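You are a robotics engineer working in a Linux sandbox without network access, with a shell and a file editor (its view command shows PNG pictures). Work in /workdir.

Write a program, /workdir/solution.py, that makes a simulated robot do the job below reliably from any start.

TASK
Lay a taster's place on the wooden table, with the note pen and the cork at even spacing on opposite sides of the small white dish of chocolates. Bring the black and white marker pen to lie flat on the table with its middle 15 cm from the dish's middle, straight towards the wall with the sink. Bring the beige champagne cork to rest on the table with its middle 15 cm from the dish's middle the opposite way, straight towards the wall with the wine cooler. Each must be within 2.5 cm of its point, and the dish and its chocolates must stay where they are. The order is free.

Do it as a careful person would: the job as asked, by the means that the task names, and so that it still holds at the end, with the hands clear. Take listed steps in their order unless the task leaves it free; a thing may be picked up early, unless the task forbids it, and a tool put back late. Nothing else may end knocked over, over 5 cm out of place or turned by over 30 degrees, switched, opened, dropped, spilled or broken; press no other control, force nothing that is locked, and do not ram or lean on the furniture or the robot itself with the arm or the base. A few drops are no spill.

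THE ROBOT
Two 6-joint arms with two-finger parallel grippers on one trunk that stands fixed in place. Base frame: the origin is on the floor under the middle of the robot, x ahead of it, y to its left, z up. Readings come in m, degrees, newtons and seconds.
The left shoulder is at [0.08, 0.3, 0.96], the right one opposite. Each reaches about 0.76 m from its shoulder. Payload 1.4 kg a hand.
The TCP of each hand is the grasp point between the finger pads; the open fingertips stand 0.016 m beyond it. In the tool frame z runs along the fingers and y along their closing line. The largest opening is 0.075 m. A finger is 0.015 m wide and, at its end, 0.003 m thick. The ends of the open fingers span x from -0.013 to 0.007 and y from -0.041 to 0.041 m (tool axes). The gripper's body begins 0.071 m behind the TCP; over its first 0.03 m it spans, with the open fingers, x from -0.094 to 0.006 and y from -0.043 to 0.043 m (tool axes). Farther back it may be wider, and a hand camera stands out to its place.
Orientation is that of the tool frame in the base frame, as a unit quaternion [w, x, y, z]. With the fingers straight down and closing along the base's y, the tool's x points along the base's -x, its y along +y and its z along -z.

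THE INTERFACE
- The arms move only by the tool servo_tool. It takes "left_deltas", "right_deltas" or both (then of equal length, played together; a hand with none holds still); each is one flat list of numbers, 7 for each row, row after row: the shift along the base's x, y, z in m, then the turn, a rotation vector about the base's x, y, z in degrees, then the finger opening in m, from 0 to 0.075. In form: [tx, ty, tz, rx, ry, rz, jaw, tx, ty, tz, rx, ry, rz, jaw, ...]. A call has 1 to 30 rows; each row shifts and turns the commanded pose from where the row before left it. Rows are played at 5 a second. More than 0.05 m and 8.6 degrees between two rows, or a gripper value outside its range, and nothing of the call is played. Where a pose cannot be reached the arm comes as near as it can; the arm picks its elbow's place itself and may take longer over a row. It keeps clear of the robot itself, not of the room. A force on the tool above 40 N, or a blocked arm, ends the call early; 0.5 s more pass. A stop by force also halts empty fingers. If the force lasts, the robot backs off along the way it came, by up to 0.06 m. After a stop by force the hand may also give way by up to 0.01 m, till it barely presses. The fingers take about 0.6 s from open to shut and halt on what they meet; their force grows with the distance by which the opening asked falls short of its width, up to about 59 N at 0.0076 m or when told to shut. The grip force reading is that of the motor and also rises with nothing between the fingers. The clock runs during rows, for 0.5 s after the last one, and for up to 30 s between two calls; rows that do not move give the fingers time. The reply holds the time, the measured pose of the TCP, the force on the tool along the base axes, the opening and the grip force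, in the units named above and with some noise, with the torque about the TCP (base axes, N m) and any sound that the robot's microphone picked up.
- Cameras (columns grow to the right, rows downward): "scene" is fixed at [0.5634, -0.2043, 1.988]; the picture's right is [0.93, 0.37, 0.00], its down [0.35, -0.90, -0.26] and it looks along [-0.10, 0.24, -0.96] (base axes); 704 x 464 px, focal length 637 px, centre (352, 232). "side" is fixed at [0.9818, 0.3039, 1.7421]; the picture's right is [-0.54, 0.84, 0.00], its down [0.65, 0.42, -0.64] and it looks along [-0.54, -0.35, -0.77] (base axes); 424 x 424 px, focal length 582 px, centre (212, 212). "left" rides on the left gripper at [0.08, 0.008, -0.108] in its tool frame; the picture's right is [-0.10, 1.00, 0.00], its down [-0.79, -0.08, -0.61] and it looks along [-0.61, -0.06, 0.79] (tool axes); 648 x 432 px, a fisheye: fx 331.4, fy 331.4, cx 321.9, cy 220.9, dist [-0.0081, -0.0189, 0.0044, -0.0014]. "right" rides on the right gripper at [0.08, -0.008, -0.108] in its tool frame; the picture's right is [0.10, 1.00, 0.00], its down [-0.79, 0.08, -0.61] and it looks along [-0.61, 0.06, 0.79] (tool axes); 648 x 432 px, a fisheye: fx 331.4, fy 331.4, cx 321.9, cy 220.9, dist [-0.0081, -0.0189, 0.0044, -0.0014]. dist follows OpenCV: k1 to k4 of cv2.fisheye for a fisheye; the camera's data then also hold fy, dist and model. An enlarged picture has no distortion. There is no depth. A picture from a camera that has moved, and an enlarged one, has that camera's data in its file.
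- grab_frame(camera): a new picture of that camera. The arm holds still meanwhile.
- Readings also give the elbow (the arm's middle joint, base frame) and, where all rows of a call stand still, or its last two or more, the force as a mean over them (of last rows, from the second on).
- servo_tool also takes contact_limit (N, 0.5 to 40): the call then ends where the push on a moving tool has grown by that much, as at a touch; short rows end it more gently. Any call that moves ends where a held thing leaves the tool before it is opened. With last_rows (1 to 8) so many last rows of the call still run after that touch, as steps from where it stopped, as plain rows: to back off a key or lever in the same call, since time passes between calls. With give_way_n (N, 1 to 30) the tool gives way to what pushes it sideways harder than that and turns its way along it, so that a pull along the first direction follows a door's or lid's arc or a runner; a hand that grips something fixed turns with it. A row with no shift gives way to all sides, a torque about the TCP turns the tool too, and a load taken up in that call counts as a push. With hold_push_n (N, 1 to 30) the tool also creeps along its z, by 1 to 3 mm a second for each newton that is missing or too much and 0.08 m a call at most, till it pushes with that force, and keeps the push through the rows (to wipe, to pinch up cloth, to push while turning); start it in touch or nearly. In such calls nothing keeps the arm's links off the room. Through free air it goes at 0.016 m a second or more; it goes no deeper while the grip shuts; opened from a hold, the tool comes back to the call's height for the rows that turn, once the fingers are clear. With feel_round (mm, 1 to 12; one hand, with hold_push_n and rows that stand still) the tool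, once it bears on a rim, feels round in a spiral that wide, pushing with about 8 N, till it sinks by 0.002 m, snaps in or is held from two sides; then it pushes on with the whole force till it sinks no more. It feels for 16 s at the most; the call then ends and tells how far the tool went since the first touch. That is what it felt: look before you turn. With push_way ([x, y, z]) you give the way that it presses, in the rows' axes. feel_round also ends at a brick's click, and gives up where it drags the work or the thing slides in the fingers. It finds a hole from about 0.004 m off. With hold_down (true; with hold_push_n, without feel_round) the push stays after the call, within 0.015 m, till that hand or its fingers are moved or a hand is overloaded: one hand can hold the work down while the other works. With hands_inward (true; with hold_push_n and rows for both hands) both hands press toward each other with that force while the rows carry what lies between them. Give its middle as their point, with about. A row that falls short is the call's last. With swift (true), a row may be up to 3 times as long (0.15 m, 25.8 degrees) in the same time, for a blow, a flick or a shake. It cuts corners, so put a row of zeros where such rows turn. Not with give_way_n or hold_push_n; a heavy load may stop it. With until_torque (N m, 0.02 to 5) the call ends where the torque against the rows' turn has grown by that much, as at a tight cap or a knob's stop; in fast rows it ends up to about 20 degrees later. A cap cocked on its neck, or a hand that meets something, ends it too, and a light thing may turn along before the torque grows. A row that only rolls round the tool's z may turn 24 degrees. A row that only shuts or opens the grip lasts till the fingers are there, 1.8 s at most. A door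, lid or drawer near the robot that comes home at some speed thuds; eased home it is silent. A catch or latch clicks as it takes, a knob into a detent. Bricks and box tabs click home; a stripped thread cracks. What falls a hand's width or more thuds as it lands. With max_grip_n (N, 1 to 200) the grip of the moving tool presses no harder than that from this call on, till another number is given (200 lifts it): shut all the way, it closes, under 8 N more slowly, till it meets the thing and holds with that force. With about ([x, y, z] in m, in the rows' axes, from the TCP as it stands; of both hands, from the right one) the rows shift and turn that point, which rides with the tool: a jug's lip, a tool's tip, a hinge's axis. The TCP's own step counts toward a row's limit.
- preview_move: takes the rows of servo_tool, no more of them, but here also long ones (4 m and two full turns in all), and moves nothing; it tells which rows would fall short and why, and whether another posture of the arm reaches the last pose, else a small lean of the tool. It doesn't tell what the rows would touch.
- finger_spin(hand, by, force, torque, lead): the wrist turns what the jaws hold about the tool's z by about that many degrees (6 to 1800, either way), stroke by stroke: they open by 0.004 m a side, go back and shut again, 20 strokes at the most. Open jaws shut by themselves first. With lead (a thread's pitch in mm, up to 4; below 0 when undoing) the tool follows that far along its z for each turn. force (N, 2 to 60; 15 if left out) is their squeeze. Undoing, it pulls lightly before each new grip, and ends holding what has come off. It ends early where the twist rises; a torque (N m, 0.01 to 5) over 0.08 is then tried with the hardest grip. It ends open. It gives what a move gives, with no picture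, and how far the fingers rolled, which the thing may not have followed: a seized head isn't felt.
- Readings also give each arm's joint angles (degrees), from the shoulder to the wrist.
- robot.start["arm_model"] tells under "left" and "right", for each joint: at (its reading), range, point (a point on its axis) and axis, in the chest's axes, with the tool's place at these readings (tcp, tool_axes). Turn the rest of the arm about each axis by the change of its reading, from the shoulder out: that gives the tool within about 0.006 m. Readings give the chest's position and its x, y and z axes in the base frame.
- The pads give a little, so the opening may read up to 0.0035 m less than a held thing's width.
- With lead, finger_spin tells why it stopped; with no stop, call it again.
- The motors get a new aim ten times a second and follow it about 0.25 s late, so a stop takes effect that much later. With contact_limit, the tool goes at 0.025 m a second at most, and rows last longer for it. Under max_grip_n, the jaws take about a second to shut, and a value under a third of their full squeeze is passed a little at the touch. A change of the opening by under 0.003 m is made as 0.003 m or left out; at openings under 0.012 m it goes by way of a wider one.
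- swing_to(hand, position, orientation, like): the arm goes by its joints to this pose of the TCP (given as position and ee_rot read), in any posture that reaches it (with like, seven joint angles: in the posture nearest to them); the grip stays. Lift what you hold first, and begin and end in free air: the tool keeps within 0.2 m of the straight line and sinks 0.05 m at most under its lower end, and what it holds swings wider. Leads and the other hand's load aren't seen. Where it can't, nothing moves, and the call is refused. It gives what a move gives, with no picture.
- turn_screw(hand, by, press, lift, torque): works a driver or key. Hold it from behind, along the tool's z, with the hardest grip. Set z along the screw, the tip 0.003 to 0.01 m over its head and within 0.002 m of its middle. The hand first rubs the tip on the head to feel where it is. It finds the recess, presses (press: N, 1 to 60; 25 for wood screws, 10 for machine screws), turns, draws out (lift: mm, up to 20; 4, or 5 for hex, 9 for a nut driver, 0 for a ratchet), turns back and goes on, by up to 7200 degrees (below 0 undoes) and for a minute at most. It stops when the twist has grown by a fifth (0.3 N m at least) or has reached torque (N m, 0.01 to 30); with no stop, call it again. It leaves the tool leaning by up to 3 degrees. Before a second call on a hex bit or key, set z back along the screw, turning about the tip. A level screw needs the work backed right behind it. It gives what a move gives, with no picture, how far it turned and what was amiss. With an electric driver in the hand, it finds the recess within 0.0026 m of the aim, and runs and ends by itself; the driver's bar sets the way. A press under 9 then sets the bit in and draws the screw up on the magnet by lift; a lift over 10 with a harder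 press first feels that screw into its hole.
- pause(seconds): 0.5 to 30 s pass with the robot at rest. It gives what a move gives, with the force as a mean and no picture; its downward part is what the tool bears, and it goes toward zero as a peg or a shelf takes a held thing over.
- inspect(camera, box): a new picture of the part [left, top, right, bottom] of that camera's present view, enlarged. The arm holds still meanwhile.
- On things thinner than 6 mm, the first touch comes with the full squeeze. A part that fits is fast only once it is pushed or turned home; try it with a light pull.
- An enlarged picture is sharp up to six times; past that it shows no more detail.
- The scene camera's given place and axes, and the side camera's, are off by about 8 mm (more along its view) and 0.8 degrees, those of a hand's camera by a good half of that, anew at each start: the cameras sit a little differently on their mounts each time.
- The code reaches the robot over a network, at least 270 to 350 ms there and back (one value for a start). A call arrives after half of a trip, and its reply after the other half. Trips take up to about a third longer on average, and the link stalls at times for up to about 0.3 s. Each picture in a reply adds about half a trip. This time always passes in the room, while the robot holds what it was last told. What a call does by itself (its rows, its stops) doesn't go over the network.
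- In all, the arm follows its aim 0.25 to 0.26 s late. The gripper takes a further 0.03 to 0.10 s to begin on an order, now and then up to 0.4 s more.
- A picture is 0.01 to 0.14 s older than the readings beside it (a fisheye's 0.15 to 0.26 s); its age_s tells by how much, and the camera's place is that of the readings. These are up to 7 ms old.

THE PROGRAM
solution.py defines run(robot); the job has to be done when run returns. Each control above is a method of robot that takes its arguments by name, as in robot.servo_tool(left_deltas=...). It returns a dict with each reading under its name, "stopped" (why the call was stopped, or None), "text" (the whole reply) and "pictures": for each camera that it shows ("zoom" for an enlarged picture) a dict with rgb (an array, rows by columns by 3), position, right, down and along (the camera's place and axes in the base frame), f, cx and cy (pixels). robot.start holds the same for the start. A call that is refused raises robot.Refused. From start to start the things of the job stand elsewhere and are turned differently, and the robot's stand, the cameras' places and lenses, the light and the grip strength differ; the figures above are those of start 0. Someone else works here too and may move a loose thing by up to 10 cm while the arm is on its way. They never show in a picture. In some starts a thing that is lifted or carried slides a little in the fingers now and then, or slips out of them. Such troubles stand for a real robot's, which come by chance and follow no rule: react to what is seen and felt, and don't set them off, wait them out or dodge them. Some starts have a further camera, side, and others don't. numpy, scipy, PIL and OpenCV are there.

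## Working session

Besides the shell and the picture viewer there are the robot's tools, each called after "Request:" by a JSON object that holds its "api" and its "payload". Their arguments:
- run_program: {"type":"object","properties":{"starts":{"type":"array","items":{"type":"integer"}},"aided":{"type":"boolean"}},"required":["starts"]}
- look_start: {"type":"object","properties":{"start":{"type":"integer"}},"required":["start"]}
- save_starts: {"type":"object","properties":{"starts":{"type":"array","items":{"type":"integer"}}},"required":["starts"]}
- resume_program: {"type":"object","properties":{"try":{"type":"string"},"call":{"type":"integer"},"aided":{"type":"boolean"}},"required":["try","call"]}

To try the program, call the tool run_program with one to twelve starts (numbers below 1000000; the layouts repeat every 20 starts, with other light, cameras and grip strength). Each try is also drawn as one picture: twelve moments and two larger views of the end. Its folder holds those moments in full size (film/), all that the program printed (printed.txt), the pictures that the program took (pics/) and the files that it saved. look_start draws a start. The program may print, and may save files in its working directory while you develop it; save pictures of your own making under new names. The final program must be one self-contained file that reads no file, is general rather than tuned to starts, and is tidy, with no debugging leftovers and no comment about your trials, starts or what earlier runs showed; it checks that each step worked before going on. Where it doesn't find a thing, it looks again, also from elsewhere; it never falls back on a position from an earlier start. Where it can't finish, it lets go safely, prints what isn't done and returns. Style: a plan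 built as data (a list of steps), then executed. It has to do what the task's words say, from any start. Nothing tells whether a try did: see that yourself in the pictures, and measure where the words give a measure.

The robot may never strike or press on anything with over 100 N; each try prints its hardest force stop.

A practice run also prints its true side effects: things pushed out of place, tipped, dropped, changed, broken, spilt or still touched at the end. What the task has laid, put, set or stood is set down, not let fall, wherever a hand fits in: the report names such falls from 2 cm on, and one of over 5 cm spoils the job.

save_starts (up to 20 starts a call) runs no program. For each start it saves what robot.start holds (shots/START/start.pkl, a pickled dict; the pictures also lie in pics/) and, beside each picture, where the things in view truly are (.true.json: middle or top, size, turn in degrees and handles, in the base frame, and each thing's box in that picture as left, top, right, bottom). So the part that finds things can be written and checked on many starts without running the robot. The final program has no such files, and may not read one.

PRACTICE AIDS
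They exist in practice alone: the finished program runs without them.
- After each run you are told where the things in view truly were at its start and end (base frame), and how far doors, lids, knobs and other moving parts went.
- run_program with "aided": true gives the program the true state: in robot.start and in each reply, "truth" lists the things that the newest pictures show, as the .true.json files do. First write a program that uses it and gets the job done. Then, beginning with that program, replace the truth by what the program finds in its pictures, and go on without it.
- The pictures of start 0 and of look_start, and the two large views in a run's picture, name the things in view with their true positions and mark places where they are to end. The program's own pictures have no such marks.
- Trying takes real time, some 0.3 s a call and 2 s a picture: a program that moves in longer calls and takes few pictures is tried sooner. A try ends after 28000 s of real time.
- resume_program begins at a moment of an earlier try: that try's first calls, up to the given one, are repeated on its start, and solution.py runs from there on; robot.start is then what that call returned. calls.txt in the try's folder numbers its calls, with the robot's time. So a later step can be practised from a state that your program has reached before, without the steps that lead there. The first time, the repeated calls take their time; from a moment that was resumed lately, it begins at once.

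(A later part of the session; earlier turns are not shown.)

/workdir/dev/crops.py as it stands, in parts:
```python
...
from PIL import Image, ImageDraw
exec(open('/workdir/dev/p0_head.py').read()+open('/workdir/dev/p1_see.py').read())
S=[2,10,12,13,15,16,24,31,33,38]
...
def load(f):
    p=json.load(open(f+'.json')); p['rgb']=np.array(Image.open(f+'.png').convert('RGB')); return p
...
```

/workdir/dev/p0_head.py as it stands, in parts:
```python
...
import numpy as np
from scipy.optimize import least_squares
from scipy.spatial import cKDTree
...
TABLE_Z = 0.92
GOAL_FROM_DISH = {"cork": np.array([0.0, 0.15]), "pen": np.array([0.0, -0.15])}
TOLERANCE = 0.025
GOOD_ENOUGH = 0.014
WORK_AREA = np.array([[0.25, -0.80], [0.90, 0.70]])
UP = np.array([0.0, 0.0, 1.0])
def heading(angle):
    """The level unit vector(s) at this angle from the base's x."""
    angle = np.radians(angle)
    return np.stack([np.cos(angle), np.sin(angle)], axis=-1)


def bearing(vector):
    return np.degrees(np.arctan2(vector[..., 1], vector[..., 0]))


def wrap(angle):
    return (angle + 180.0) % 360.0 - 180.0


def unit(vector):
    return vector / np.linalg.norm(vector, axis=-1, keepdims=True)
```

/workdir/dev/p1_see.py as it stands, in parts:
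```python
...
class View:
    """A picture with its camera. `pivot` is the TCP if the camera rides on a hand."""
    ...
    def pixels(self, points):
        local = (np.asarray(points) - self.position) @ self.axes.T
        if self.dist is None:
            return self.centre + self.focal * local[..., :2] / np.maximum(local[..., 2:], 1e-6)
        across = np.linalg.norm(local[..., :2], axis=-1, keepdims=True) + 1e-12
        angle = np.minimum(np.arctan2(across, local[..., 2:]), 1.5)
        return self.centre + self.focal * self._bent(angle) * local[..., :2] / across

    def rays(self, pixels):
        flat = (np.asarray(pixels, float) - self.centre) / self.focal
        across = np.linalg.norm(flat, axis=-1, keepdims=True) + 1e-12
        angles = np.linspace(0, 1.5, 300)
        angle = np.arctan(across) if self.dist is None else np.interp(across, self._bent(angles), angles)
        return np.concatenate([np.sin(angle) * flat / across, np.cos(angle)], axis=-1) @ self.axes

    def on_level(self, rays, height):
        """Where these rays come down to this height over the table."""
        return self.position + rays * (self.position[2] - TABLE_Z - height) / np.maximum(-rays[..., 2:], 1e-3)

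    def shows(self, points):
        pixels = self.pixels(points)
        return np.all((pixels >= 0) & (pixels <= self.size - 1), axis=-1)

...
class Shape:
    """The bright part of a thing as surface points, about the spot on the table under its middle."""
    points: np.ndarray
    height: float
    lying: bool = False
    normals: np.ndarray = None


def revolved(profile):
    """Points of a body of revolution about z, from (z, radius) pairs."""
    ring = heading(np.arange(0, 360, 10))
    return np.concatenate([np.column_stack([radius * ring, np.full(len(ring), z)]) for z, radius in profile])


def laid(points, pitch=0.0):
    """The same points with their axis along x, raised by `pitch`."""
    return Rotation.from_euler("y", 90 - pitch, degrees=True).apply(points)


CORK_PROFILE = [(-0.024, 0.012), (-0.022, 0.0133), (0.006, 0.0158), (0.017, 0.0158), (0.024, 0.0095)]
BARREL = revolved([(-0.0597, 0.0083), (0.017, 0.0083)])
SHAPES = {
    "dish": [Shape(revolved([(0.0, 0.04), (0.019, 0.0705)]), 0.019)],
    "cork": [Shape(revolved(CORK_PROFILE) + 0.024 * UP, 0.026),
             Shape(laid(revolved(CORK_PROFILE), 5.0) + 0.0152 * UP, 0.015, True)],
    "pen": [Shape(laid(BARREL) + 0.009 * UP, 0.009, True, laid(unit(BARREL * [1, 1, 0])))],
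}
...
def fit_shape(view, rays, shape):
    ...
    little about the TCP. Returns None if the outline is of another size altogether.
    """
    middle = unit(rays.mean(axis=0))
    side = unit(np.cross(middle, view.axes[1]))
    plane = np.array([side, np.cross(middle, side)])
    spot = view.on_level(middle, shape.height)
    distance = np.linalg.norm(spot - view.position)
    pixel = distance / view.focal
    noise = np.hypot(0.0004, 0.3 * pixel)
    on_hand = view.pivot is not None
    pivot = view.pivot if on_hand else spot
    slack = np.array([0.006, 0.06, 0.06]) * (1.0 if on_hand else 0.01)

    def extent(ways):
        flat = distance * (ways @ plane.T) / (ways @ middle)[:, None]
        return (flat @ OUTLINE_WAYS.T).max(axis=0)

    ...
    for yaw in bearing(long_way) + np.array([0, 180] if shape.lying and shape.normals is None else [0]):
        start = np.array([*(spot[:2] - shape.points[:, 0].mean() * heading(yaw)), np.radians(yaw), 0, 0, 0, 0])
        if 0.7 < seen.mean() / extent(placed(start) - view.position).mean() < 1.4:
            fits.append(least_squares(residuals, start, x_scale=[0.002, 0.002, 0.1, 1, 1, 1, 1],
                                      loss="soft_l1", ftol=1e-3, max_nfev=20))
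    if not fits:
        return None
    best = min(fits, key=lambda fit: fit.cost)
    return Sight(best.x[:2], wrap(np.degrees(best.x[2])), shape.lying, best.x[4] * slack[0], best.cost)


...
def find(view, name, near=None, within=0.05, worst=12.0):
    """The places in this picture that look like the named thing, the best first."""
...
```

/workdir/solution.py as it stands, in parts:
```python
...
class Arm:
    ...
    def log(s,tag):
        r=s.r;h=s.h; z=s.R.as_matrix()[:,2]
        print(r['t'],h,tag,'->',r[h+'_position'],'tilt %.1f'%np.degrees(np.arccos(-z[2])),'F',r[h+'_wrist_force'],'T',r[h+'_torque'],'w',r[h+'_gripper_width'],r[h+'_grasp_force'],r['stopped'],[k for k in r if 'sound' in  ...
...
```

View /tmp/a.png

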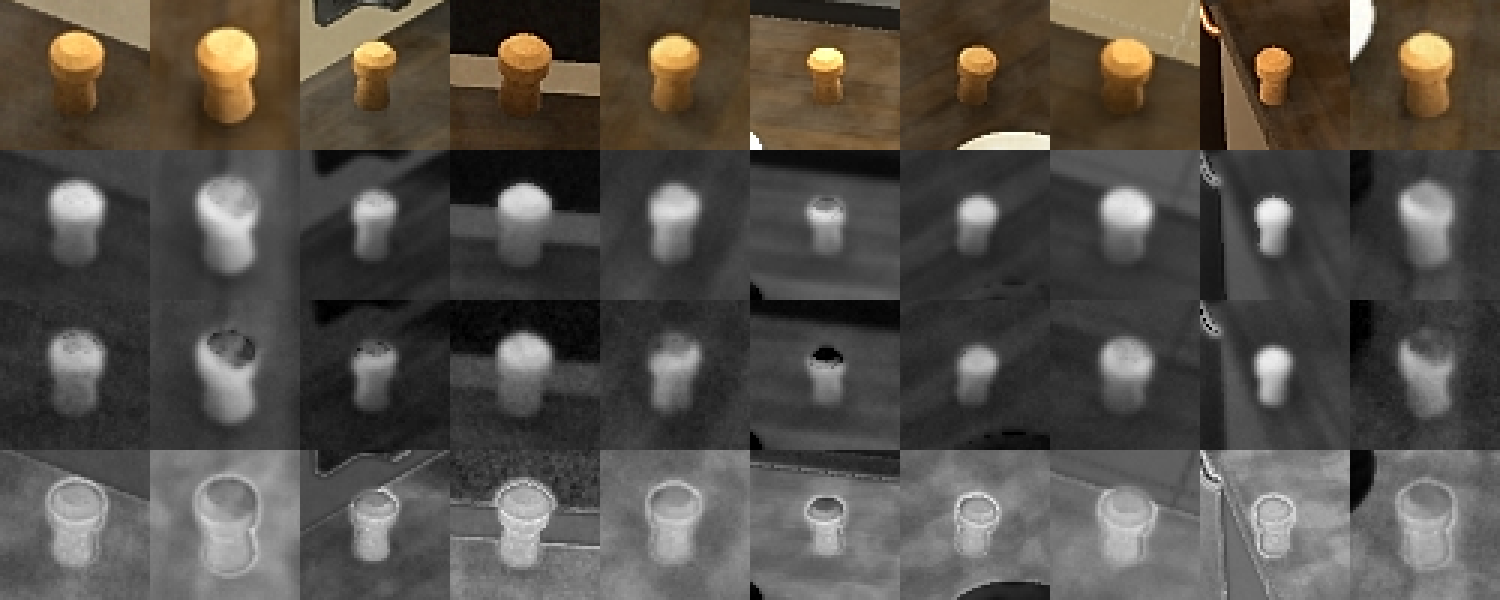

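```bash
cd /workdir; python3 - <<'EOF'
import re
s=open('dev/p1_see.py').read()
s=s.replace('''    """The bright part of a thing as surface points, about the spot on the table under its middle."""
    points: np.ndarray
    height: float
    lying: bool = False
    normals: np.ndarray = None
''','''    """The bright part of a thing as surface points, about the spot on the table under its middle.

    With `normals`, only the points that face the camera show. `doubt` is added to the misfit.
    """
    points: np.ndarray
    height: float
    lying: bool = False
    doubt: float = 0.0
    normals: np.ndarray = None
''')
s=s.replace('''             Shape(laid(revolved(CORK_PROFILE), 5.0) + 0.0152 * UP, 0.015, True)],
    "pen": [Shape(laid(BARREL) + 0.009 * UP, 0.009, True, laid(unit(BARREL * [1, 1, 0])))],''','''             Shape(revolved(CORK_PROFILE[2:]) + 0.024 * UP, 0.038, doubt=3.0),
             Shape(laid(revolved(CORK_PROFILE), 5.0) + 0.0152 * UP, 0.015, lying=True, doubt=3.0)],
    "pen": [Shape(laid(BARREL) + 0.009 * UP, 0.009, lying=True, normals=laid(unit(BARREL * [1, 1, 0])))],''')
s=s.replace("best.x[4] * slack[0], best.cost)","best.x[4] * slack[0], best.cost + shape.doubt)")
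s=s.replace("noise = np.hypot(0.0004, 0.3 * pixel)","noise = np.hypot(0.0005, 0.3 * pixel)")
s+='''def clutter_in(view, things):
    """Spots on the table, other than these things, that don't look like bare wood."""
    xs, ys = (np.arange(low, high, 0.008) for low, high in WORK_AREA.T)
    grid = np.stack([*np.meshgrid(xs, ys, indexing="ij"), np.full((len(xs), len(ys)), TABLE_Z + 0.02)], axis=-1)
    colours = np.log(cv2.GaussianBlur(view.colours(grid), (0, 0), 0.7) + 8)
    tone = np.stack([colours.mean(axis=-1), colours[..., 0] - colours[..., 2]], axis=-1)
    from_dish = np.linalg.norm(grid[..., :2] - things["dish"].xy, axis=-1)
    wood = np.median(tone[(from_dish > 0.09) & (from_dish < 0.18) & view.shows(grid)], axis=0)
    bare = np.all(np.abs(tone - wood) < [0.45, 0.28], axis=-1) & view.shows(grid)
    on_table = np.cumsum(cv2.erode(bare.astype(np.uint8), np.ones((7, 3))), axis=0) > 0
    other = cv2.morphologyEx((on_table & ~bare & view.shows(grid)).astype(np.uint8), cv2.MORPH_OPEN, np.ones((2, 2)))
    spots = grid[other > 0][:, :2]
    for name, thing in things.items():
        for x, y, radius, _ in footprint(name, thing):
            spots = spots[np.linalg.norm(spots - [x, y], axis=1) > radius + 0.025]
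    return spots


def footprint(name, thing):
    """Upright cylinders (x, y, radius, height) that cover the thing."""
    if name == "pen":
        return [(*(thing.xy + along * heading(thing.yaw)), 0.013, 0.02) for along in np.linspace(-0.056, 0.056, 7)]
    if name == "cork":
        return [(*thing.xy, 0.026, 0.032) if thing.lying else (*thing.xy, 0.016, 0.048)]
    return [(*thing.xy, 0.072, 0.024)]


'''
open('dev/p1_see.py','w').write(s)
EOF
cat > dev/p2_plan.py <<'EOF'
# -------------------------------------------------------------------------------------- planning
# A pose is [x, y, z, facing, tilt, lean]. From straight down, the fingers tilt towards `facing`,
# with the hand's camera underneath and behind them, and lean to the left of it.

SHOULDER_AXIS = {"left": np.array([0.06, 0.3]), "right": np.array([0.06, -0.3])}
SHOULDER_OUT, SHOULDER_Z = 0.02, 0.96
UPPER_ARM, FOREARM, WRIST_LINK, ELBOW_OFFSET = 0.264, 0.2522, 0.0737, 13.74
WRIST_IN_TOOL = np.array([-0.0437, 0.0, -0.1663])
LONGEST_STRETCH = 0.513
FINGERS_DOWN = Rotation.from_matrix(np.diag([-1.0, 1.0, -1.0]))
WIDEST = 0.075
CARRY_LIFT = 0.035
FEEL_FROM = 0.02


def attitude(poses):
    return Rotation.from_euler("ZXY", poses[..., [3, 5, 4]] * [1, 1, -1], degrees=True) * FINGERS_DOWN


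def shifted(poses, up=0.0, back=0.0):
    poses = np.array(poses, float)
    poses[..., :2] -= back * heading(poses[..., 3])
    poses[..., 2] += up
    return poses


def between(start, end, stride=0.02, turn=5.0):
    """Evenly spaced poses after `start`, up to `end`."""
    change = end - start
    change[3] = wrap(change[3])
    count = int(np.ceil(max(np.linalg.norm(change[:3]) / stride, np.linalg.norm(change[3:]) / turn, 1)))
    return start + np.linspace(0, 1, count + 1)[1:, None] * change


def reach(side, poses):
    """For each pose, the distance from shoulder to wrist, and whether the joints allow it."""
    axes = attitude(poses).as_matrix()
    wrist = poses[:, :3] + axes @ WRIST_IN_TOOL
    outward = unit(wrist[:, :2] - SHOULDER_AXIS[side])
    pitch = np.arctan2(np.sum(axes[:, :2, 2] * outward, axis=1), axes[:, 2, 2]) % (2 * np.pi)
    out = np.linalg.norm(wrist[:, :2] - SHOULDER_AXIS[side], axis=1) - SHOULDER_OUT - WRIST_LINK * np.sin(pitch)
    up = wrist[:, 2] - SHOULDER_Z - WRIST_LINK * np.cos(pitch)
    stretch = np.hypot(out, up)
    bend = np.arccos(np.clip((stretch ** 2 - UPPER_ARM ** 2 - FOREARM ** 2) / (2 * UPPER_ARM * FOREARM), -1, 1))
    shoulder = np.arctan2(out, up) - np.arctan2(FOREARM * np.sin(bend), UPPER_ARM + FOREARM * np.cos(bend))
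    wrist_bend = np.degrees(pitch - shoulder - bend) - ELBOW_OFFSET
    yaw_axis = np.column_stack([-np.cos(pitch)[:, None] * outward, np.sin(pitch)])
    roll = np.degrees(np.arccos(np.clip(-np.sum(axes[:, :, 0] * yaw_axis, axis=1), -1, 1)))
    return stretch, (stretch < LONGEST_STRETCH) & (np.degrees(bend) < 150) & (np.abs(wrist_bend) < 84) & (roll < 112)


def hand_balls(opening):
    """Balls (x, y, z, radius) in the tool frame that cover the hand; the last is its camera."""
    finger = [(0.0, 0.002, 0.008, 0.008), (-0.005, 0.008, -0.02, 0.014), (-0.012, 0.016, -0.055, 0.02),
              (-0.045, 0.016, -0.065, 0.02)]
    return np.array([(x, sign * (opening / 2 + y), z, radius) for x, y, z, radius in finger for sign in (-1, 1)]
                    + [(-0.044, 0, -0.095, 0.05), (-0.06, 0, -0.17, 0.06), (0.04, 0, -0.115, 0.012),
                       (0.08, 0, -0.108, 0.02)])


def excess(amount, scale):
    return (np.maximum(amount, 0) / scale) ** 2


class Room:
    """What a hand has to keep clear of while it moves the named thing."""

    def __init__(self, name, things, clutter):
        self.rise = things[name].rise
        self.posts = np.array([post for other, thing in things.items() if other != name
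                               for post in footprint(other, thing)]
                              + [(*axis, 0.06, 0.15) for axis in SHOULDER_AXIS.values()])
        self.clutter = cKDTree(np.concatenate([clutter, [[9.0, 9.0]]]))

    def _aside(self, xy):
        return np.linalg.norm(xy[..., None, :] - self.posts[:, :2], axis=-1) - self.posts[:, 2]

    def hand_cost(self, side, poses, opening):
        """Small for an easy pose; grows near the limits of reach and clearance; infinite beyond them."""
        balls = hand_balls(opening)
        points = poses[:, None, :3] + np.einsum("nij,bj->nbi", attitude(poses).as_matrix(), balls[:, :3])
        heights = points[..., 2] - TABLE_Z - self.rise
        gaps = np.hypot(np.maximum(self._aside(points[..., :2]), 0),
                        np.maximum(heights[..., None] - self.posts[:, 3], 0))
        gap = (gaps.min(axis=2) - balls[:, 3]).min(axis=1)
        to_clutter = np.hypot(self.clutter.query(points[..., :2])[0], np.maximum(heights - 0.1, 0)) - balls[:, 3]
        stretch, possible = reach(side, poses)
        cost = (excess(stretch - 0.495, 0.012) + excess(0.04 - heights[:, -1], 0.008) + excess(0.035 - gap, 0.015)
                + excess(0.03 - to_clutter.min(axis=1), 0.025))
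        return np.where(possible & (gap > 0.004) & (heights[:, -1] > 0.021), cost, np.inf)

    def load_cost(self, name, poses, ahead):
        """The same for the carried thing, which is kept from passing over anything."""
        along, radius = (np.linspace(-0.058, 0.058, 5), 0.01) if name == "pen" else (np.zeros(1), 0.02)
        points = poses[:, None, :2] + (ahead + along)[:, None] * heading(poses[:, None, 3])
        gap = self._aside(points).min(axis=(1, 2)) - radius
        to_clutter = self.clutter.query(points)[0].min(axis=1) - radius
        return np.where(gap > 0.004, excess(0.04 - gap, 0.02) + excess(0.02 - to_clutter, 0.025), np.inf)


@dataclass
class Grip:
    """How a thing is taken: `twist` from its yaw, and `offset` short of its middle."""
    tilt: float
    twist: float
    lean: float
    offset: float
    opening: float
    cost: float

    @property
    def ahead(self):
        """How far the held thing's middle is in front of the TCP."""
        return self.offset + 0.003

    def height(self, thing, lean=0.0):
        """The TCP's height: level with a standing cork's head, else with the fingertips on the table."""
        tilt, lean = np.radians([self.tilt, lean])
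        tips = (0.016 * np.cos(tilt) + 0.007 * np.sin(tilt)) * np.cos(lean) + (self.opening / 2) * abs(np.sin(lean))
        return TABLE_Z + thing.rise + (tips if thing.lying else 0.037)

    def pose(self, thing):
        facing = thing.yaw + self.twist
        held = thing.xy - self.offset * heading(thing.yaw) * np.sign(np.cos(np.radians(self.twist)))
        z = self.height(thing, self.lean)
        aside = (z - TABLE_Z - thing.rise - 0.009) * np.tan(np.radians(self.lean))
        xy = held - (self.ahead - self.offset) * heading(facing) - aside * heading(facing + 90)
        return np.array([*xy, z, wrap(facing), self.tilt, self.lean])


def grips_for(name, thing):
    if not thing.lying:
        return [Grip(tilt, twist, 0, 0, WIDEST, ((tilt - 40) / 20) ** 2)
                for tilt, twist in product((30, 35, 40, 45, 50, 53, 56, 58, 60), range(-180, 180, 10))]
    if name == "cork":
        return [Grip(tilt, way + twist, 0, 0, WIDEST, ((tilt - 30) / 20) ** 2 + (twist / 12) ** 2 + way % 180 / 45)
                for tilt, way, twist in product((20, 30, 40, 45, 50), (0, 90, 180, 270), range(-40, 41, 10))]
    return [Grip(tilt, way + twist, lean, offset, 0.04 + abs(twist) / 1500,
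                 ((tilt - 30) / 20) ** 2 + (twist / 12) ** 2 + (lean / 9) ** 2 + (offset / 0.025) ** 2 + way / 90)
            for tilt, way, twist, lean, offset in product((20, 30, 35, 40, 45, 50), (0, 180), range(-45, 46, 15),
                                                          range(-21, 22, 7), (0, 0.015, 0.03, 0.04))]


def hovers(thing, poses):
    """The far and the near pose from which the hand's camera aims this grasp."""
    if thing.lying:
        return shifted(poses, 0.06, 0.05), shifted(poses, 0.025)
    return shifted(poses, 0.06, 0.07), shifted(poses, 0.032, 0.032)


@dataclass
class Transfer:
    """One pick and place: the arm, its grip, the poses to carry through, and the pose to set down at."""
    side: str
    grip: Grip
    route: list
    place: np.ndarray
    cost: float


def place_options(name, side, thing, grip, goal, room):
    """Poses and costs for setting the thing down: at the goal, a little short of it, or part of the way."""
    outward = unit(goal - SHOULDER_AXIS[side])
    spots = [(goal - short * outward, (short / 0.005) ** 2) for short in (0, 0.004, 0.008, 0.012, 0.016)]
    if np.linalg.norm(goal - thing.xy) > 0.06:
        spots += [(thing.xy + part * (goal - thing.xy), 40 - 10 * part) for part in (0.25, 0.5, 0.75)]
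    poses, costs = [], []
    for (spot, cost), swerve in product(spots, range(-60, 61, 10)):
        facing = bearing(spot - SHOULDER_AXIS[side]) + swerve
        poses.append([*(spot - grip.ahead * heading(facing)), grip.height(thing), facing, grip.tilt, 0])
        costs.append(cost + (swerve / 40) ** 2)
    poses = np.array(poses)
    strain = np.maximum(*(room.hand_cost(side, shifted(poses, up), grip.opening) for up in (0, FEEL_FROM)))
    return poses, costs + strain + room.load_cost(name, poses, grip.ahead)


def route_to(name, side, grip, start, place, room):
    """The cheapest way to carry the thing from `start` to just over `place`, and its cost."""
    last = [shifted(place, CARRY_LIFT, 0.02), shifted(place, FEEL_FROM)]
    turned = np.concatenate([start[:3], place[3:]])
    detours = [[], [turned]] + [[shifted(place, CARRY_LIFT, back)] for back in (0.08, 0.14, 0.2)]
    detours += [[shifted(turned, 0, back), shifted(place, CARRY_LIFT, 0.2)] for back in (0, 0.06)]

    def cost(route):
        poses = np.concatenate([between(a, b) for a, b in zip([start] + route, route[:-1])])
        strain = room.hand_cost(side, poses, 0.03) + room.load_cost(name, poses, grip.ahead)
        return 0.5 * strain.max() + 0.03 * len(poses)

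    return min(((detour + last, cost(detour + last)) for detour in detours), key=lambda option: option[1])


def plan_transfer(name, things, clutter, sides=("left", "right")):
    """The easiest transfer of the named thing to its goal, or None."""
    thing, goal = things[name], things["dish"].xy + GOAL_FROM_DISH[name]
    room = Room(name, things, clutter)
    grips = grips_for(name, thing)
    picks = np.array([grip.pose(thing) for grip in grips])
    widest = max(grip.opening for grip in grips)
    options = []
    for side in sides:
        stages = [picks, shifted(picks, CARRY_LIFT), *hovers(thing, picks)]
        swerve = wrap(picks[:, 3] - bearing(thing.xy - SHOULDER_AXIS[side]))
        costs = np.max([room.hand_cost(side, poses, widest) for poses in stages], axis=0) + (swerve / 70) ** 2
        places = {}
        for grip, pick, cost in zip(grips, picks, costs):
            if np.isfinite(cost):
                hold = grip.tilt, grip.offset
                if hold not in places:
                    places[hold] = place_options(name, side, thing, grip, goal, room)
                poses, place_costs = places[hold]
                options += [(grip.cost + cost + place_costs[i], side, grip, pick, poses[i])
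                            for i in np.argsort(place_costs)[:2] if np.isfinite(place_costs[i])]
    best = None
    for rank, (cost, side, grip, pick, place) in enumerate(sorted(options, key=lambda option: option[0])[:150]):
        if best and (rank > 20 or cost > best.cost):
            break
        route, route_cost = route_to(name, side, grip, shifted(pick, CARRY_LIFT), place, room)
        if cost + route_cost < (best.cost if best else np.inf):
            best = Transfer(side, grip, route, place, cost + route_cost)
    return best


EOF
cat > dev/tplan.py <<'EOF'
import pickle, json, sys, time, numpy as np
from PIL import Image, ImageDraw
exec(''.join(open('/workdir/dev/'+f).read() for f in ['p0_head.py','p1_see.py','p2_plan.py']))
N={'pen':'marker pen','cork':'champagne cork','dish':'small dish'}
M=Image.new('RGB',(5*352,4*232))
for s in range(20):
    d=pickle.load(open(f'/workdir/shots/{s}/start.pkl','rb'))
    v=View(d['pictures']['scene']); th={n:find(v,n,worst=30)[0] for n in N}
    cl=clutter_in(v,th)
    im=Image.fromarray(d['pictures']['scene']['rgb']); D=ImageDraw.Draw(im)
    for p in v.pixels(np.c_[cl,np.full(len(cl),0.94)]): D.rectangle([p[0]-1,p[1]-1,p[0]+1,p[1]+1],fill='cyan')
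    M.paste(im.resize((352,232)),(352*(s%5),232*(s//5)))
    T={o['name']:o for o in json.load(open(f'/workdir/shots/{s}/pics/000_scene.true.json'))['things']}
    for n in N: th[n].xy=np.array(T[N[n]]['centre'][:2]); th[n].rise=0.005
    line=f'{s:2d}'
    for n in ['cork','pen']:
        t=time.time(); p=plan_transfer(n,th,cl); g=p.grip; goal=th['dish'].xy+GOAL_FROM_DISH[n]
        short=np.linalg.norm(p.place[:2]+g.ahead*heading(p.place[3])-goal)
        line+=f' | {n} {p.side[0]} c{p.cost:4.1f} tilt{g.tilt} az{g.pose(th[n])[3]:4.0f}>{p.place[3]:3.0f} '+(f'tw{g.twist:3d} ln{g.lean:3d} off{g.offset:.3f}' if n=='pen' else '')+f' short{short*1000:3.0f} via{len(p.route)-2} {time.time()-t:.1f}s'
        th[n].xy=goal
    print(line)
M.save('/tmp/a.png')
d=pickle.load(open(f'/workdir/shots/18/start.pkl','rb')); v=View(d['pictures']['scene']); print('cooler',v.on_level(v.rays([[76,58],[5,118]]),-0.92)+[0,0.35,0])
d=pickle.load(open(f'/workdir/shots/11/start.pkl','rb')); v=View(d['pictures']['scene']); print('sink',v.on_level(v.rays([[690,120],[520,22]]),-0.92)+[0,0.30,0])
EOF
python3 dev/tplan.py
```

```text
 0 | cork l c 0.5 tilt50 az -21>-12  short  0 via0 0.1s | pen r c 6.7 tilt45 az -55> 16 tw 15 ln 14 off0.015 short  0 via0 0.4s
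 1 | cork l c 0.6 tilt50 az -26>-19  short  0 via0 0.2s | pen r c 4.6 tilt40 az -55>-10 tw 15 ln  7 off0.015 short  0 via0 0.4s
 2 | cork r c 0.3 tilt40 az  28> 20  short  0 via0 0.2s | pen r c 1.1 tilt30 az -70>-33 tw  0 ln  0 off0.000 short  0 via0 0.3s
 3 | cork r c13.2 tilt60 az  21> 16  short  4 via0 0.1s | pen r c 5.9 tilt45 az -70> -9 tw  0 ln  0 off0.040 short  4 via0 0.4s
 4 | cork l c 0.6 tilt50 az -30>-15  short  0 via1 0.1s | pen r c 3.8 tilt45 az -54> 13 tw 15 ln  0 off0.000 short  0 via0 0.4s
 5 | cork l c 0.5 tilt40 az -21> -2  short  0 via0 0.2s | pen l c 5.8 tilt45 az -70>-19 tw  0 ln  0 off0.030 short  0 via0 0.4s
 6 | cork l c 1.3 tilt53 az  -5>-13  short  0 via0 0.1s | pen r c 8.0 tilt45 az -55>  3 tw 15 ln 14 off0.030 short  0 via0 0.4s
 7 | cork l c 0.3 tilt40 az -16>-20  short  0 via0 0.2s | pen r c 6.2 tilt35 az -55>-39 tw 15 ln  0 off0.015 short  0 via0 0.5s
 8 | cork l c 1.1 tilt50 az  25>-14  short  0 via0 0.1s | pen r c 6.5 tilt45 az  95> 13 tw165 ln  0 off0.015 short  0 via1 0.5s
 9 | cork l c 0.4 tilt40 az -15> -4  short  0 via0 0.2s | pen r c 5.8 tilt45 az -54> 25 tw 15 ln  7 off0.000 short  4 via0 0.4s
10 | cork r c 0.2 tilt40 az  24> 20  short  0 via0 0.1s | pen r c 1.2 tilt30 az -71>-11 tw  0 ln  0 off0.000 short  0 via0 0.3s
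11 | cork r c 0.8 tilt50 az  18>  3  short  0 via0 0.1s | pen r c 3.4 tilt45 az -70>-15 tw  0 ln  7 off0.000 short  0 via0 0.3s
12 | cork l c 0.8 tilt53 az -19>-13  short  0 via0 0.1s | pen r c 9.4 tilt45 az -55> 14 tw 15 ln 14 off0.015 short  4 via0 0.3s
13 | cork l c 0.5 tilt40 az -25> -4  short  0 via0 0.2s | pen l c 5.2 tilt45 az -70>-11 tw  0 ln  0 off0.040 short  0 via1 0.4s
14 | cork l c 0.6 tilt50 az -21> -9  short  0 via0 0.1s | pen r c 7.9 tilt45 az -56> 18 tw 15 ln 14 off0.030 short  0 via0 0.4s
15 | cork l c 0.3 tilt40 az -12> -5  short  0 via0 0.1s | pen l c 5.1 tilt45 az -70>-13 tw  0 ln  0 off0.030 short  0 via0 0.4s
16 | cork r c 0.3 tilt40 az  13> 19  short  0 via0 0.1s | pen r c 1.0 tilt30 az -70>-36 tw  0 ln  0 off0.000 short  0 via0 0.3s
17 | cork r c 0.2 tilt40 az  21> 19  short  0 via0 0.1s | pen r c 1.2 tilt35 az -70>-14 tw  0 ln  0 off0.000 short  0 via0 0.4s
18 | cork r c 0.4 tilt40 az   0> 17  short  0 via1 0.1s | pen r c 1.1 tilt30 az -70>-25 tw  0 ln  0 off0.000 short  0 via0 0.3s
19 | cork r c 1.2 tilt53 az  30> 20  short  0 via0 0.1s | pen r c 2.2 tilt45 az -70> -8 tw  0 ln  0 off0.000 short  0 via0 0.3s
cooler [[0.53008067 1.87539359 0.        ]
 [0.14967811 1.85803303 0.        ]]
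sink [[-4.70938452e-01 -1.95698447e+00  0.00000000e+00]
 [ 6.97679646e-01 -1.95310343e+00  2.22044605e-16]]
```

View /tmp/a.png

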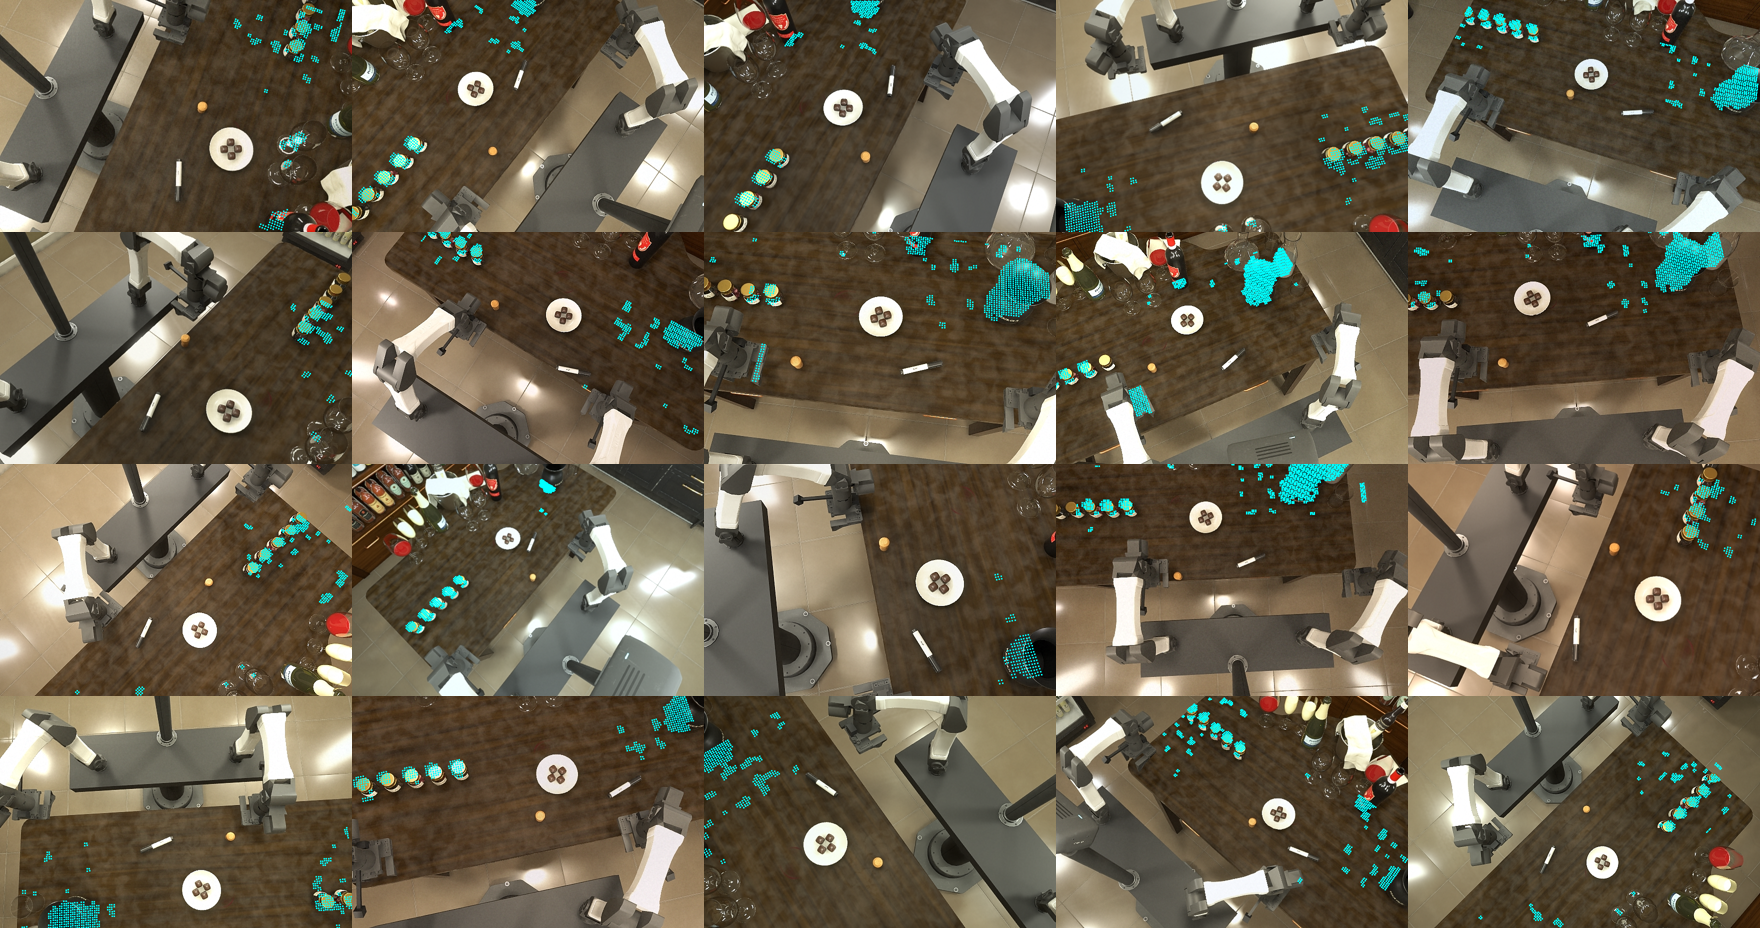

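```bash
cd /workdir; python3 - <<'EOF'
s=open('dev/p1_see.py').read()
s=s.replace('''    bare = np.all(np.abs(tone - wood) < [0.45, 0.28], axis=-1) & view.shows(grid)
''','''    wood = median_filter(np.clip(tone, wood - [0.3, 0.12], wood + [0.3, 0.12]), size=(21, 21, 1))
    bare = np.all(np.abs(tone - wood) < [0.45, 0.28], axis=-1) & view.shows(grid)
''')
open('dev/p1_see.py','w').write(s)
s=open('dev/p0_head.py').read()
s=s.replace("from scipy.optimize","from scipy.ndimage import median_filter\nfrom scipy.optimize")
open('dev/p0_head.py','w').write(s)
EOF
cat > dev/p3_move.py <<'EOF'
# ---------------------------------------------------------------------------------------- moving

class Trouble(Exception):
    """A step did not work; the message says what was seen or felt."""


class Arm:
    """One arm. It keeps the commanded pose (`aim`), which the soft joints trail by up to a centimetre."""

    def __init__(self, robot, side):
        self.robot, self.side = robot, side
        self.reading = robot.start
        self.aim = self.pose
        self.jaw = WIDEST

    def read(self, name):
        return self.reading[f"{self.side}_{name}"]

    @property
    def pose(self):
        turn = Rotation.from_quat(np.roll(self.read("ee_rot"), -1)) * FINGERS_DOWN.inv()
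        facing, lean, tilt = turn.as_euler("ZXY", degrees=True)
        return np.array([*self.read("position"), facing, -tilt, lean])

    @property
    def push(self):
        """The upward force on the hand, friction included."""
        return self.reading.get(f"{self.side}_mean force", self.read("wrist_force"))[2]

    def play(self, poses, **options):
        """Command these poses, one a row."""
        poses = np.vstack([self.aim, *poses])
        turns = attitude(poses)
        rows = np.column_stack([np.diff(poses[:, :3], axis=0), (turns[1:] * turns[:-1].inv()).as_rotvec(degrees=True),
                                np.full(len(poses) - 1, self.jaw)]).round(6)
        for first in range(0, len(rows), 30):
            deltas = {f"{self.side}_deltas": rows[first:first + 30].ravel().tolist()}
            self.reading = self.robot.servo_tool(**deltas, **options)
            if self.reading["stopped"]:
                self.aim = self.pose
                raise Trouble(self.reading["stopped"])
        self.aim = poses[-1]

    def travel(self, *route, stride=0.025):
        self.play(np.concatenate([between(a, b, stride) for a, b in zip([self.aim, *route], route)]))

    def settle(self, target, tolerance=0.003):
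        """Make up for what the arm trails, as far as its reach allows."""
        for _ in range(3):
            error = target - self.pose
            error[3] = wrap(error[3])
            if np.linalg.norm(error[:3]) < tolerance:
                return
            if np.linalg.norm(error[:3]) > 0.03:
                raise Trouble(f"the {self.side} hand stopped {np.linalg.norm(error[:3]):.3f} m from its aim")
            aim = self.aim + 0.85 * error
            while reach(self.side, aim[None])[0][0] > LONGEST_STRETCH + 0.001:
                aim = shifted(aim, back=0.001)
            self.play([aim])

    def go(self, *route, stride=0.025):
        self.travel(*route, stride=stride)
        self.settle(route[-1])

    def set_jaw(self, opening, sink=0.0, **options):
        """Work the fingers, meanwhile sinking by `sink`."""
        self.jaw = opening
        self.play([shifted(self.aim, -sink * min(row / 4, 1)) for row in range(1, 8)], **options)

    def feel_down(self, expected):
        """Sink in small steps till the hand stands on something near the expected height, then ease off.

        Joint friction also holds the hand and raises the force, above all just after a change of
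        direction. So a touch counts only once the hand has been sinking freely and then stands.
        """
        top = self.pose[2]
        free_push, stood = None, 0
        while self.pose[2] > expected - 0.02 and stood < 10:
            before = self.pose[2]
            step = 0.006 if before > expected + 0.014 else 0.003
            self.play([shifted(self.aim, -step)] * 3)
            stood = stood + 1 if before - self.pose[2] < 0.001 else 0
            if not stood and top - self.pose[2] > 0.004 and (free_push is None or before - self.pose[2] > 0.6 * step):
                free_push = self.push
            needed = 4.0 if self.pose[2] < expected + 0.01 else 8.0
            if stood >= 2 and self.push > (12.0 if free_push is None else free_push + needed):
                self.play([shifted(self.aim, 0.002 * min(stood, 4))])
                return
        raise Trouble("no table was felt where it should be")


EOF
cat > dev/p4_job.py <<'EOF'
# --------------------------------------------------------------------------------------- the job

HALF_SIZE = {"dish": 0.075, "pen": 0.07, "cork": 0.025}
HELD_WIDTH = {"pen": (0.011, 0.026), "cork": (0.017, 0.052)}
GRIP_FORCE = 30
TRAVEL_Z = 1.06
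MOST_TRIES = 7


def park_pose(side, swing=45.0, out=0.25, z=TRAVEL_Z, tilt=10.0):
    facing = swing if side == "left" else -swing
    return np.array([*(SHOULDER_AXIS[side] + out * heading(facing)), z, facing, tilt, 0.0])


class Job:
    def __init__(self, robot):
        self.robot = robot
        self.arms = {side: Arm(robot, side) for side in SHOULDER_AXIS}
        self.fixed = {name: View(robot.start["pictures"][name]) for name in ("scene", "side")
                      if name in robot.start["pictures"]}
        self.things = None                  # as the fixed cameras see them; None when out of date
        self.clutter = np.zeros((0, 2))
        self.bias = np.zeros(2)             # from the fixed cameras' places to the arms' readings
        self.tries = dict.fromkeys(GOAL_FROM_DISH, 0)
        self.name = self.transfer = self.sight = None

    # Looking

    def picture(self, camera, box=None):
        pivot = self.arms[camera].pose[:3] if camera in self.arms else None
        if box is None:
            return View(self.robot.grab_frame(camera=camera)["pictures"][camera], pivot)
        return View(self.robot.inspect(camera=camera, box=box)["pictures"]["zoom"], pivot)

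    def look_closely(self, camera, view, name, near, within):
        """The thing in an enlarged picture of the part of this view round `near`, or None."""
        ring = near + (HALF_SIZE[name] + within + 0.01) * heading(np.arange(0, 360, 20))
        pixels = view.pixels(np.concatenate([np.column_stack([ring, np.full(len(ring), TABLE_Z + height)])
                                             for height in (-0.01, 0.055)]))
        low, high = np.maximum(pixels.min(axis=0), 0), np.minimum(pixels.max(axis=0), view.size)
        if np.any(high - low < 16):
            return None
        zoom = self.picture(camera, [int(edge) for edge in (*low, *high)])
        return next(iter(find(zoom, name, near, within)), None)

    def look_for(self, camera, view, name):
        for candidate in find(view, name, worst=30)[:4]:
            sight = self.look_closely(camera, view, name, candidate.xy, 0.025)
            if sight:
                return sight
        return None

    def vantages(self):
        """Cameras to look through, the arms being moved in between for other views."""
        yield from self.fixed
        for swing in (85, 10):
            for side, arm in self.arms.items():
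                arm.travel(park_pose(side, swing, 0.21))
            yield from self.fixed
        for side, arm in self.arms.items():
            for swing in (-30, 0, 30):
                arm.travel(park_pose(side, swing, 0.27, 1.12))
                yield side
            arm.travel(park_pose(side))

    def survey(self):
        """Find the three things, unless nothing has been handled since they were last seen."""
        if self.things is not None:
            return
        things = {}
        for camera in self.vantages():
            view = self.picture(camera)
            seen = {name: sight for name in SHAPES if (sight := self.look_for(camera, view, name))}
            shifts = [things[name].xy - seen[name].xy for name in seen if name in things]
            shift = np.median(shifts, axis=0) if shifts else 0
            things = {**{name: replace(sight, xy=sight.xy + shift, rise=0.0) for name, sight in seen.items()}, **things}
            if camera == "scene" and "dish" in seen:
                self.clutter = clutter_in(view, things)
            if len(things) == len(SHAPES):
                break
        self.things = things
        self.park()

    def miss(self, name):
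        """How far the thing is from its point; infinite if that can't be seen."""
        if name not in self.things or "dish" not in self.things:
            return np.inf
        return np.linalg.norm(self.things[name].xy - self.things["dish"].xy - GOAL_FROM_DISH[name])

    def look_from_hand(self, within):
        side = self.transfer.side
        view = self.picture(side)
        sight = self.look_closely(side, view, self.name, self.sight.xy, within)
        sight = sight or next(iter(find(view, self.name, self.sight.xy, within)), None)
        if sight is None:
            raise Trouble(f"the hand's camera doesn't show the {self.name} where it was")
        if not sight.lying and not self.sight.lying:
            sight.yaw = self.sight.yaw
        return sight

    # The steps of one transfer

    @property
    def arm(self):
        return self.arms[self.transfer.side]

    def plan(self, sides=("left", "right")):
        things = {name: replace(thing, xy=thing.xy + self.bias) for name, thing in self.things.items()}
        transfer = plan_transfer(self.name, {**things, self.name: self.sight}, self.clutter + self.bias, sides)
        if transfer is None:
            raise Trouble(f"there is no clear way to take the {self.name} to its point")
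        self.transfer = transfer

    def choose_grip(self):
        thing = self.things[self.name]
        self.sight = replace(thing, xy=thing.xy + self.bias)
        self.plan()

    def hover(self):
        """Go to the far hover, by way of the height at which the whole hand is clear of the table's things."""
        far = hovers(self.sight, self.transfer.grip.pose(self.sight))[0]
        self.arm.jaw = self.transfer.grip.opening
        change = far - self.arm.pose
        if np.linalg.norm(change[:2]) > 0.05 or abs(wrap(change[3])) > 25:
            high = [shifted(pose, max(TRAVEL_Z - pose[2], 0), back) for pose, back in ((self.arm.pose, 0), (far, 0.02))]
            self.arm.travel(*high, far, stride=0.035)
        else:
            self.arm.travel(far)

    def register(self):
        """See the thing from the hand, tie the fixed cameras' places to the arm's, and plan again."""
        sight = self.look_from_hand(0.06)
        known = self.things[self.name]
        fresh = self.look_closely("scene", self.fixed["scene"], self.name, sight.xy - self.bias, 0.045)
        if fresh is None and np.linalg.norm(sight.xy - known.xy - self.bias) > 0.03 and self.tries[self.name] % 2:
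            raise Trouble(f"the {self.name} is not where it was seen")
        self.bias = sight.xy - (fresh or known).xy
        self.sight = sight
        self.plan([self.transfer.side])

    def home_in(self):
        """From the near hover, look and correct till the fingers are in line with the thing."""
        for _ in range(4):
            self.arm.go(hovers(self.sight, self.transfer.grip.pose(self.sight))[1])
            last, self.sight = self.sight, self.look_from_hand(0.04)
            if self.sight.lying != last.lying or abs(wrap(self.sight.yaw - last.yaw)) > 25:
                raise Trouble(f"the {self.name} doesn't lie as it did")
            if np.linalg.norm(self.sight.xy - last.xy) > 0.02:
                raise Trouble(f"the {self.name} is not where it was seen")
            if np.linalg.norm(self.sight.xy - last.xy) < 0.005:
                return
        raise Trouble(f"the hand doesn't come in line with the {self.name}")

    def grasp(self):
        grip, arm = self.transfer.grip, self.arm
        pick = grip.pose(self.sight)
        if self.sight.lying:
            arm.go(hovers(self.sight, pick)[1])
            arm.feel_down(pick[2])
        else:
            arm.go(pick, stride=0.012)
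        narrowing = (grip.opening - 2 * SHAPES[self.name][0].height) / 2
        arm.set_jaw(0.0, narrowing * abs(np.sin(np.radians(grip.lean))), max_grip_n=GRIP_FORCE)
        self.check_hold()

    def check_hold(self):
        least, most = HELD_WIDTH[self.name]
        if not least < self.arm.read("gripper_width") < most:
            raise Trouble(f"the fingers stand {self.arm.read('gripper_width'):.3f} m apart: that is not the {self.name}")

    def lift(self):
        self.arm.go(shifted(self.transfer.grip.pose(self.sight), CARRY_LIFT), stride=0.012)
        self.check_hold()

    def carry(self):
        """Carry the thing to just over its point, as the dish now gives it."""
        dish = self.look_closely("scene", self.fixed["scene"], "dish", self.things["dish"].xy, 0.12)
        if dish:
            self.things["dish"] = dish
        things = {name: replace(thing, xy=thing.xy + self.bias) for name, thing in self.things.items()}
        transfer = plan_transfer(self.name, {**things, self.name: self.sight}, self.clutter + self.bias,
                                 [self.transfer.side], [self.transfer.grip])
        self.transfer = transfer or self.transfer
        self.arm.go(*self.transfer.route, stride=0.018)
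        self.check_hold()

    def set_down(self):
        self.arm.feel_down(self.transfer.place[2])

    def let_go(self):
        self.arm.set_jaw(min(self.arm.read("gripper_width") + 0.024, WIDEST))
        self.arm.travel(shifted(self.arm.pose, 0.05, 0.0 if self.sight.lying else 0.03), stride=0.012)

    # The steps of the plan

    def park(self):
        """Draw both hands up and back, out of the cameras' way."""
        for side, arm in self.arms.items():
            if np.linalg.norm(arm.aim[:3] - park_pose(side)[:3]) > 0.02:
                rise = max(TRAVEL_Z - arm.pose[2], 0)
                arm.travel(shifted(arm.pose, rise, min(rise, 0.03)), park_pose(side), stride=0.035)

    def recover(self):
        """After trouble: set down whatever is still held, and draw back."""
        if self.transfer and self.arm.jaw == 0:
            steps = [self.set_down, self.let_go] if self.arm.read("gripper_width") > 0.008 else [self.let_go]
            for step in steps:
                try:
                    step()
                except Trouble as trouble:
                    print(f"{self.name}: {trouble}")

    def bring(self, name):
        """Transfer the thing, again if need be, till it is seen at its point."""
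        while self.tries[name] < MOST_TRIES:
            self.survey()
            if self.miss(name) < (GOOD_ENOUGH if self.tries[name] < 3 else 0.8 * TOLERANCE):
                return
            self.tries[name] += 1
            self.name, self.transfer = name, None
            if np.isinf(self.miss(name)):
                self.things = None
                self.tries[name] += 2
                continue
            try:
                for step in TRANSFER:
                    step(self)
            except Trouble as trouble:
                print(f"{name}: {trouble}")
                self.recover()
            self.things = None
            self.park()

    def report(self):
        self.survey()
        for name in GOAL_FROM_DISH:
            miss = self.miss(name)
            if np.isinf(miss):
                print(f"Not done: the {name} or the dish can't be seen.")
            else:
                print(f"{'Done' if miss < TOLERANCE else 'Not done'}: the {name} is {100 * miss:.1f} cm from its point.")


TRANSFER = [Job.choose_grip, Job.hover, Job.register, Job.hover, Job.home_in, Job.grasp, Job.lift, Job.carry,
            Job.set_down, Job.let_go]

PLAN = [
    ("clear the view", Job.park, ()),
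    ("place the cork", Job.bring, ("cork",)),
    ("place the pen", Job.bring, ("pen",)),
    ("check the cork", Job.bring, ("cork",)),
    ("check the pen", Job.bring, ("pen",)),
    ("report", Job.report, ()),
]


def run(robot):
    job = Job(robot)
    for title, step, arguments in PLAN:
        try:
            step(job, *arguments)
        except (Trouble, robot.Refused) as trouble:
            print(f"Could not {title}: {trouble}")
EOF
python3 - <<'EOF'
s=open('/workdir/dev/p2_plan.py').read()
s=s.replace('''def plan_transfer(name, things, clutter, sides=("left", "right")):''','''def plan_transfer(name, things, clutter, sides=("left", "right"), grips=None):''').replace("    grips = grips_for(name, thing)\n","    grips = grips or grips_for(name, thing)\n")
open('/workdir/dev/p2_plan.py','w').write(s)
EOF
cat > dev/p9_debug.py <<'EOF'


# ---- development logging (not part of the final program)
def _f(a): return np.round(np.asarray(a, float), 4).tolist()
def _s(s): return None if s is None else f"xy{_f(s.xy)} yaw{s.yaw:.0f} {'lying' if s.lying else 'up'} rise{s.rise*1000:.0f} m{s.misfit:.1f}"
_play = Arm.play
def play(self, poses, **o):
    try: _play(self, poses, **o)
    finally:
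        p = self.pose
        print(f"    t{self.reading['t']} {self.side[0]} n{len(poses)} at {_f(p[:3])} {np.round(p[3:],1).tolist()} lag {np.round((p-self.aim)[:3]*1000,1).tolist()} Fz {self.push} w {self.read('gripper_width')} g {self.read('grasp_force')}", self.reading['stopped'] or '', [l for l in self.reading['text'].split('\n') if not l.startswith(('left_','right_','t:','chest','left joints','right joints'))] or '')
Arm.play = play
_lc = Job.look_closely
def lc(self, camera, view, name, near, within):
    s = _lc(self, camera, view, name, near, within); print('   look', camera, name, 'near', _f(near), '->', _s(s), 'tcp', _f(self.arms[camera].pose[:3]) if camera in self.arms else ''); return s
Job.look_closely = lc
_pt = plan_transfer
def plan_transfer(name, things, *a):
    t = _pt(name, things, *a); print('   plan', name, None if t is None else (t.side, t.grip, _f(t.place), len(t.route), round(t.cost, 1))); return t
def _w(f):
    def g(job): print('  step', f.__name__, job.name); return f(job)
    return g
TRANSFER = [_w(f) for f in TRANSFER]
EOF
cat > dev/build.sh <<'EOF'
#!/bin/bash
cd /workdir/dev; cat p0_head.py p1_see.py p2_plan.py p3_move.py p4_job.py $@ > ../solution.py; python3 -c "import ast;ast.parse(open('/workdir/solution.py').read())"; wc -l ../solution.py
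EOF
chmod +x dev/build.sh; dev/build.sh p9_debug.py
```

```text
894 ../solution.py
```

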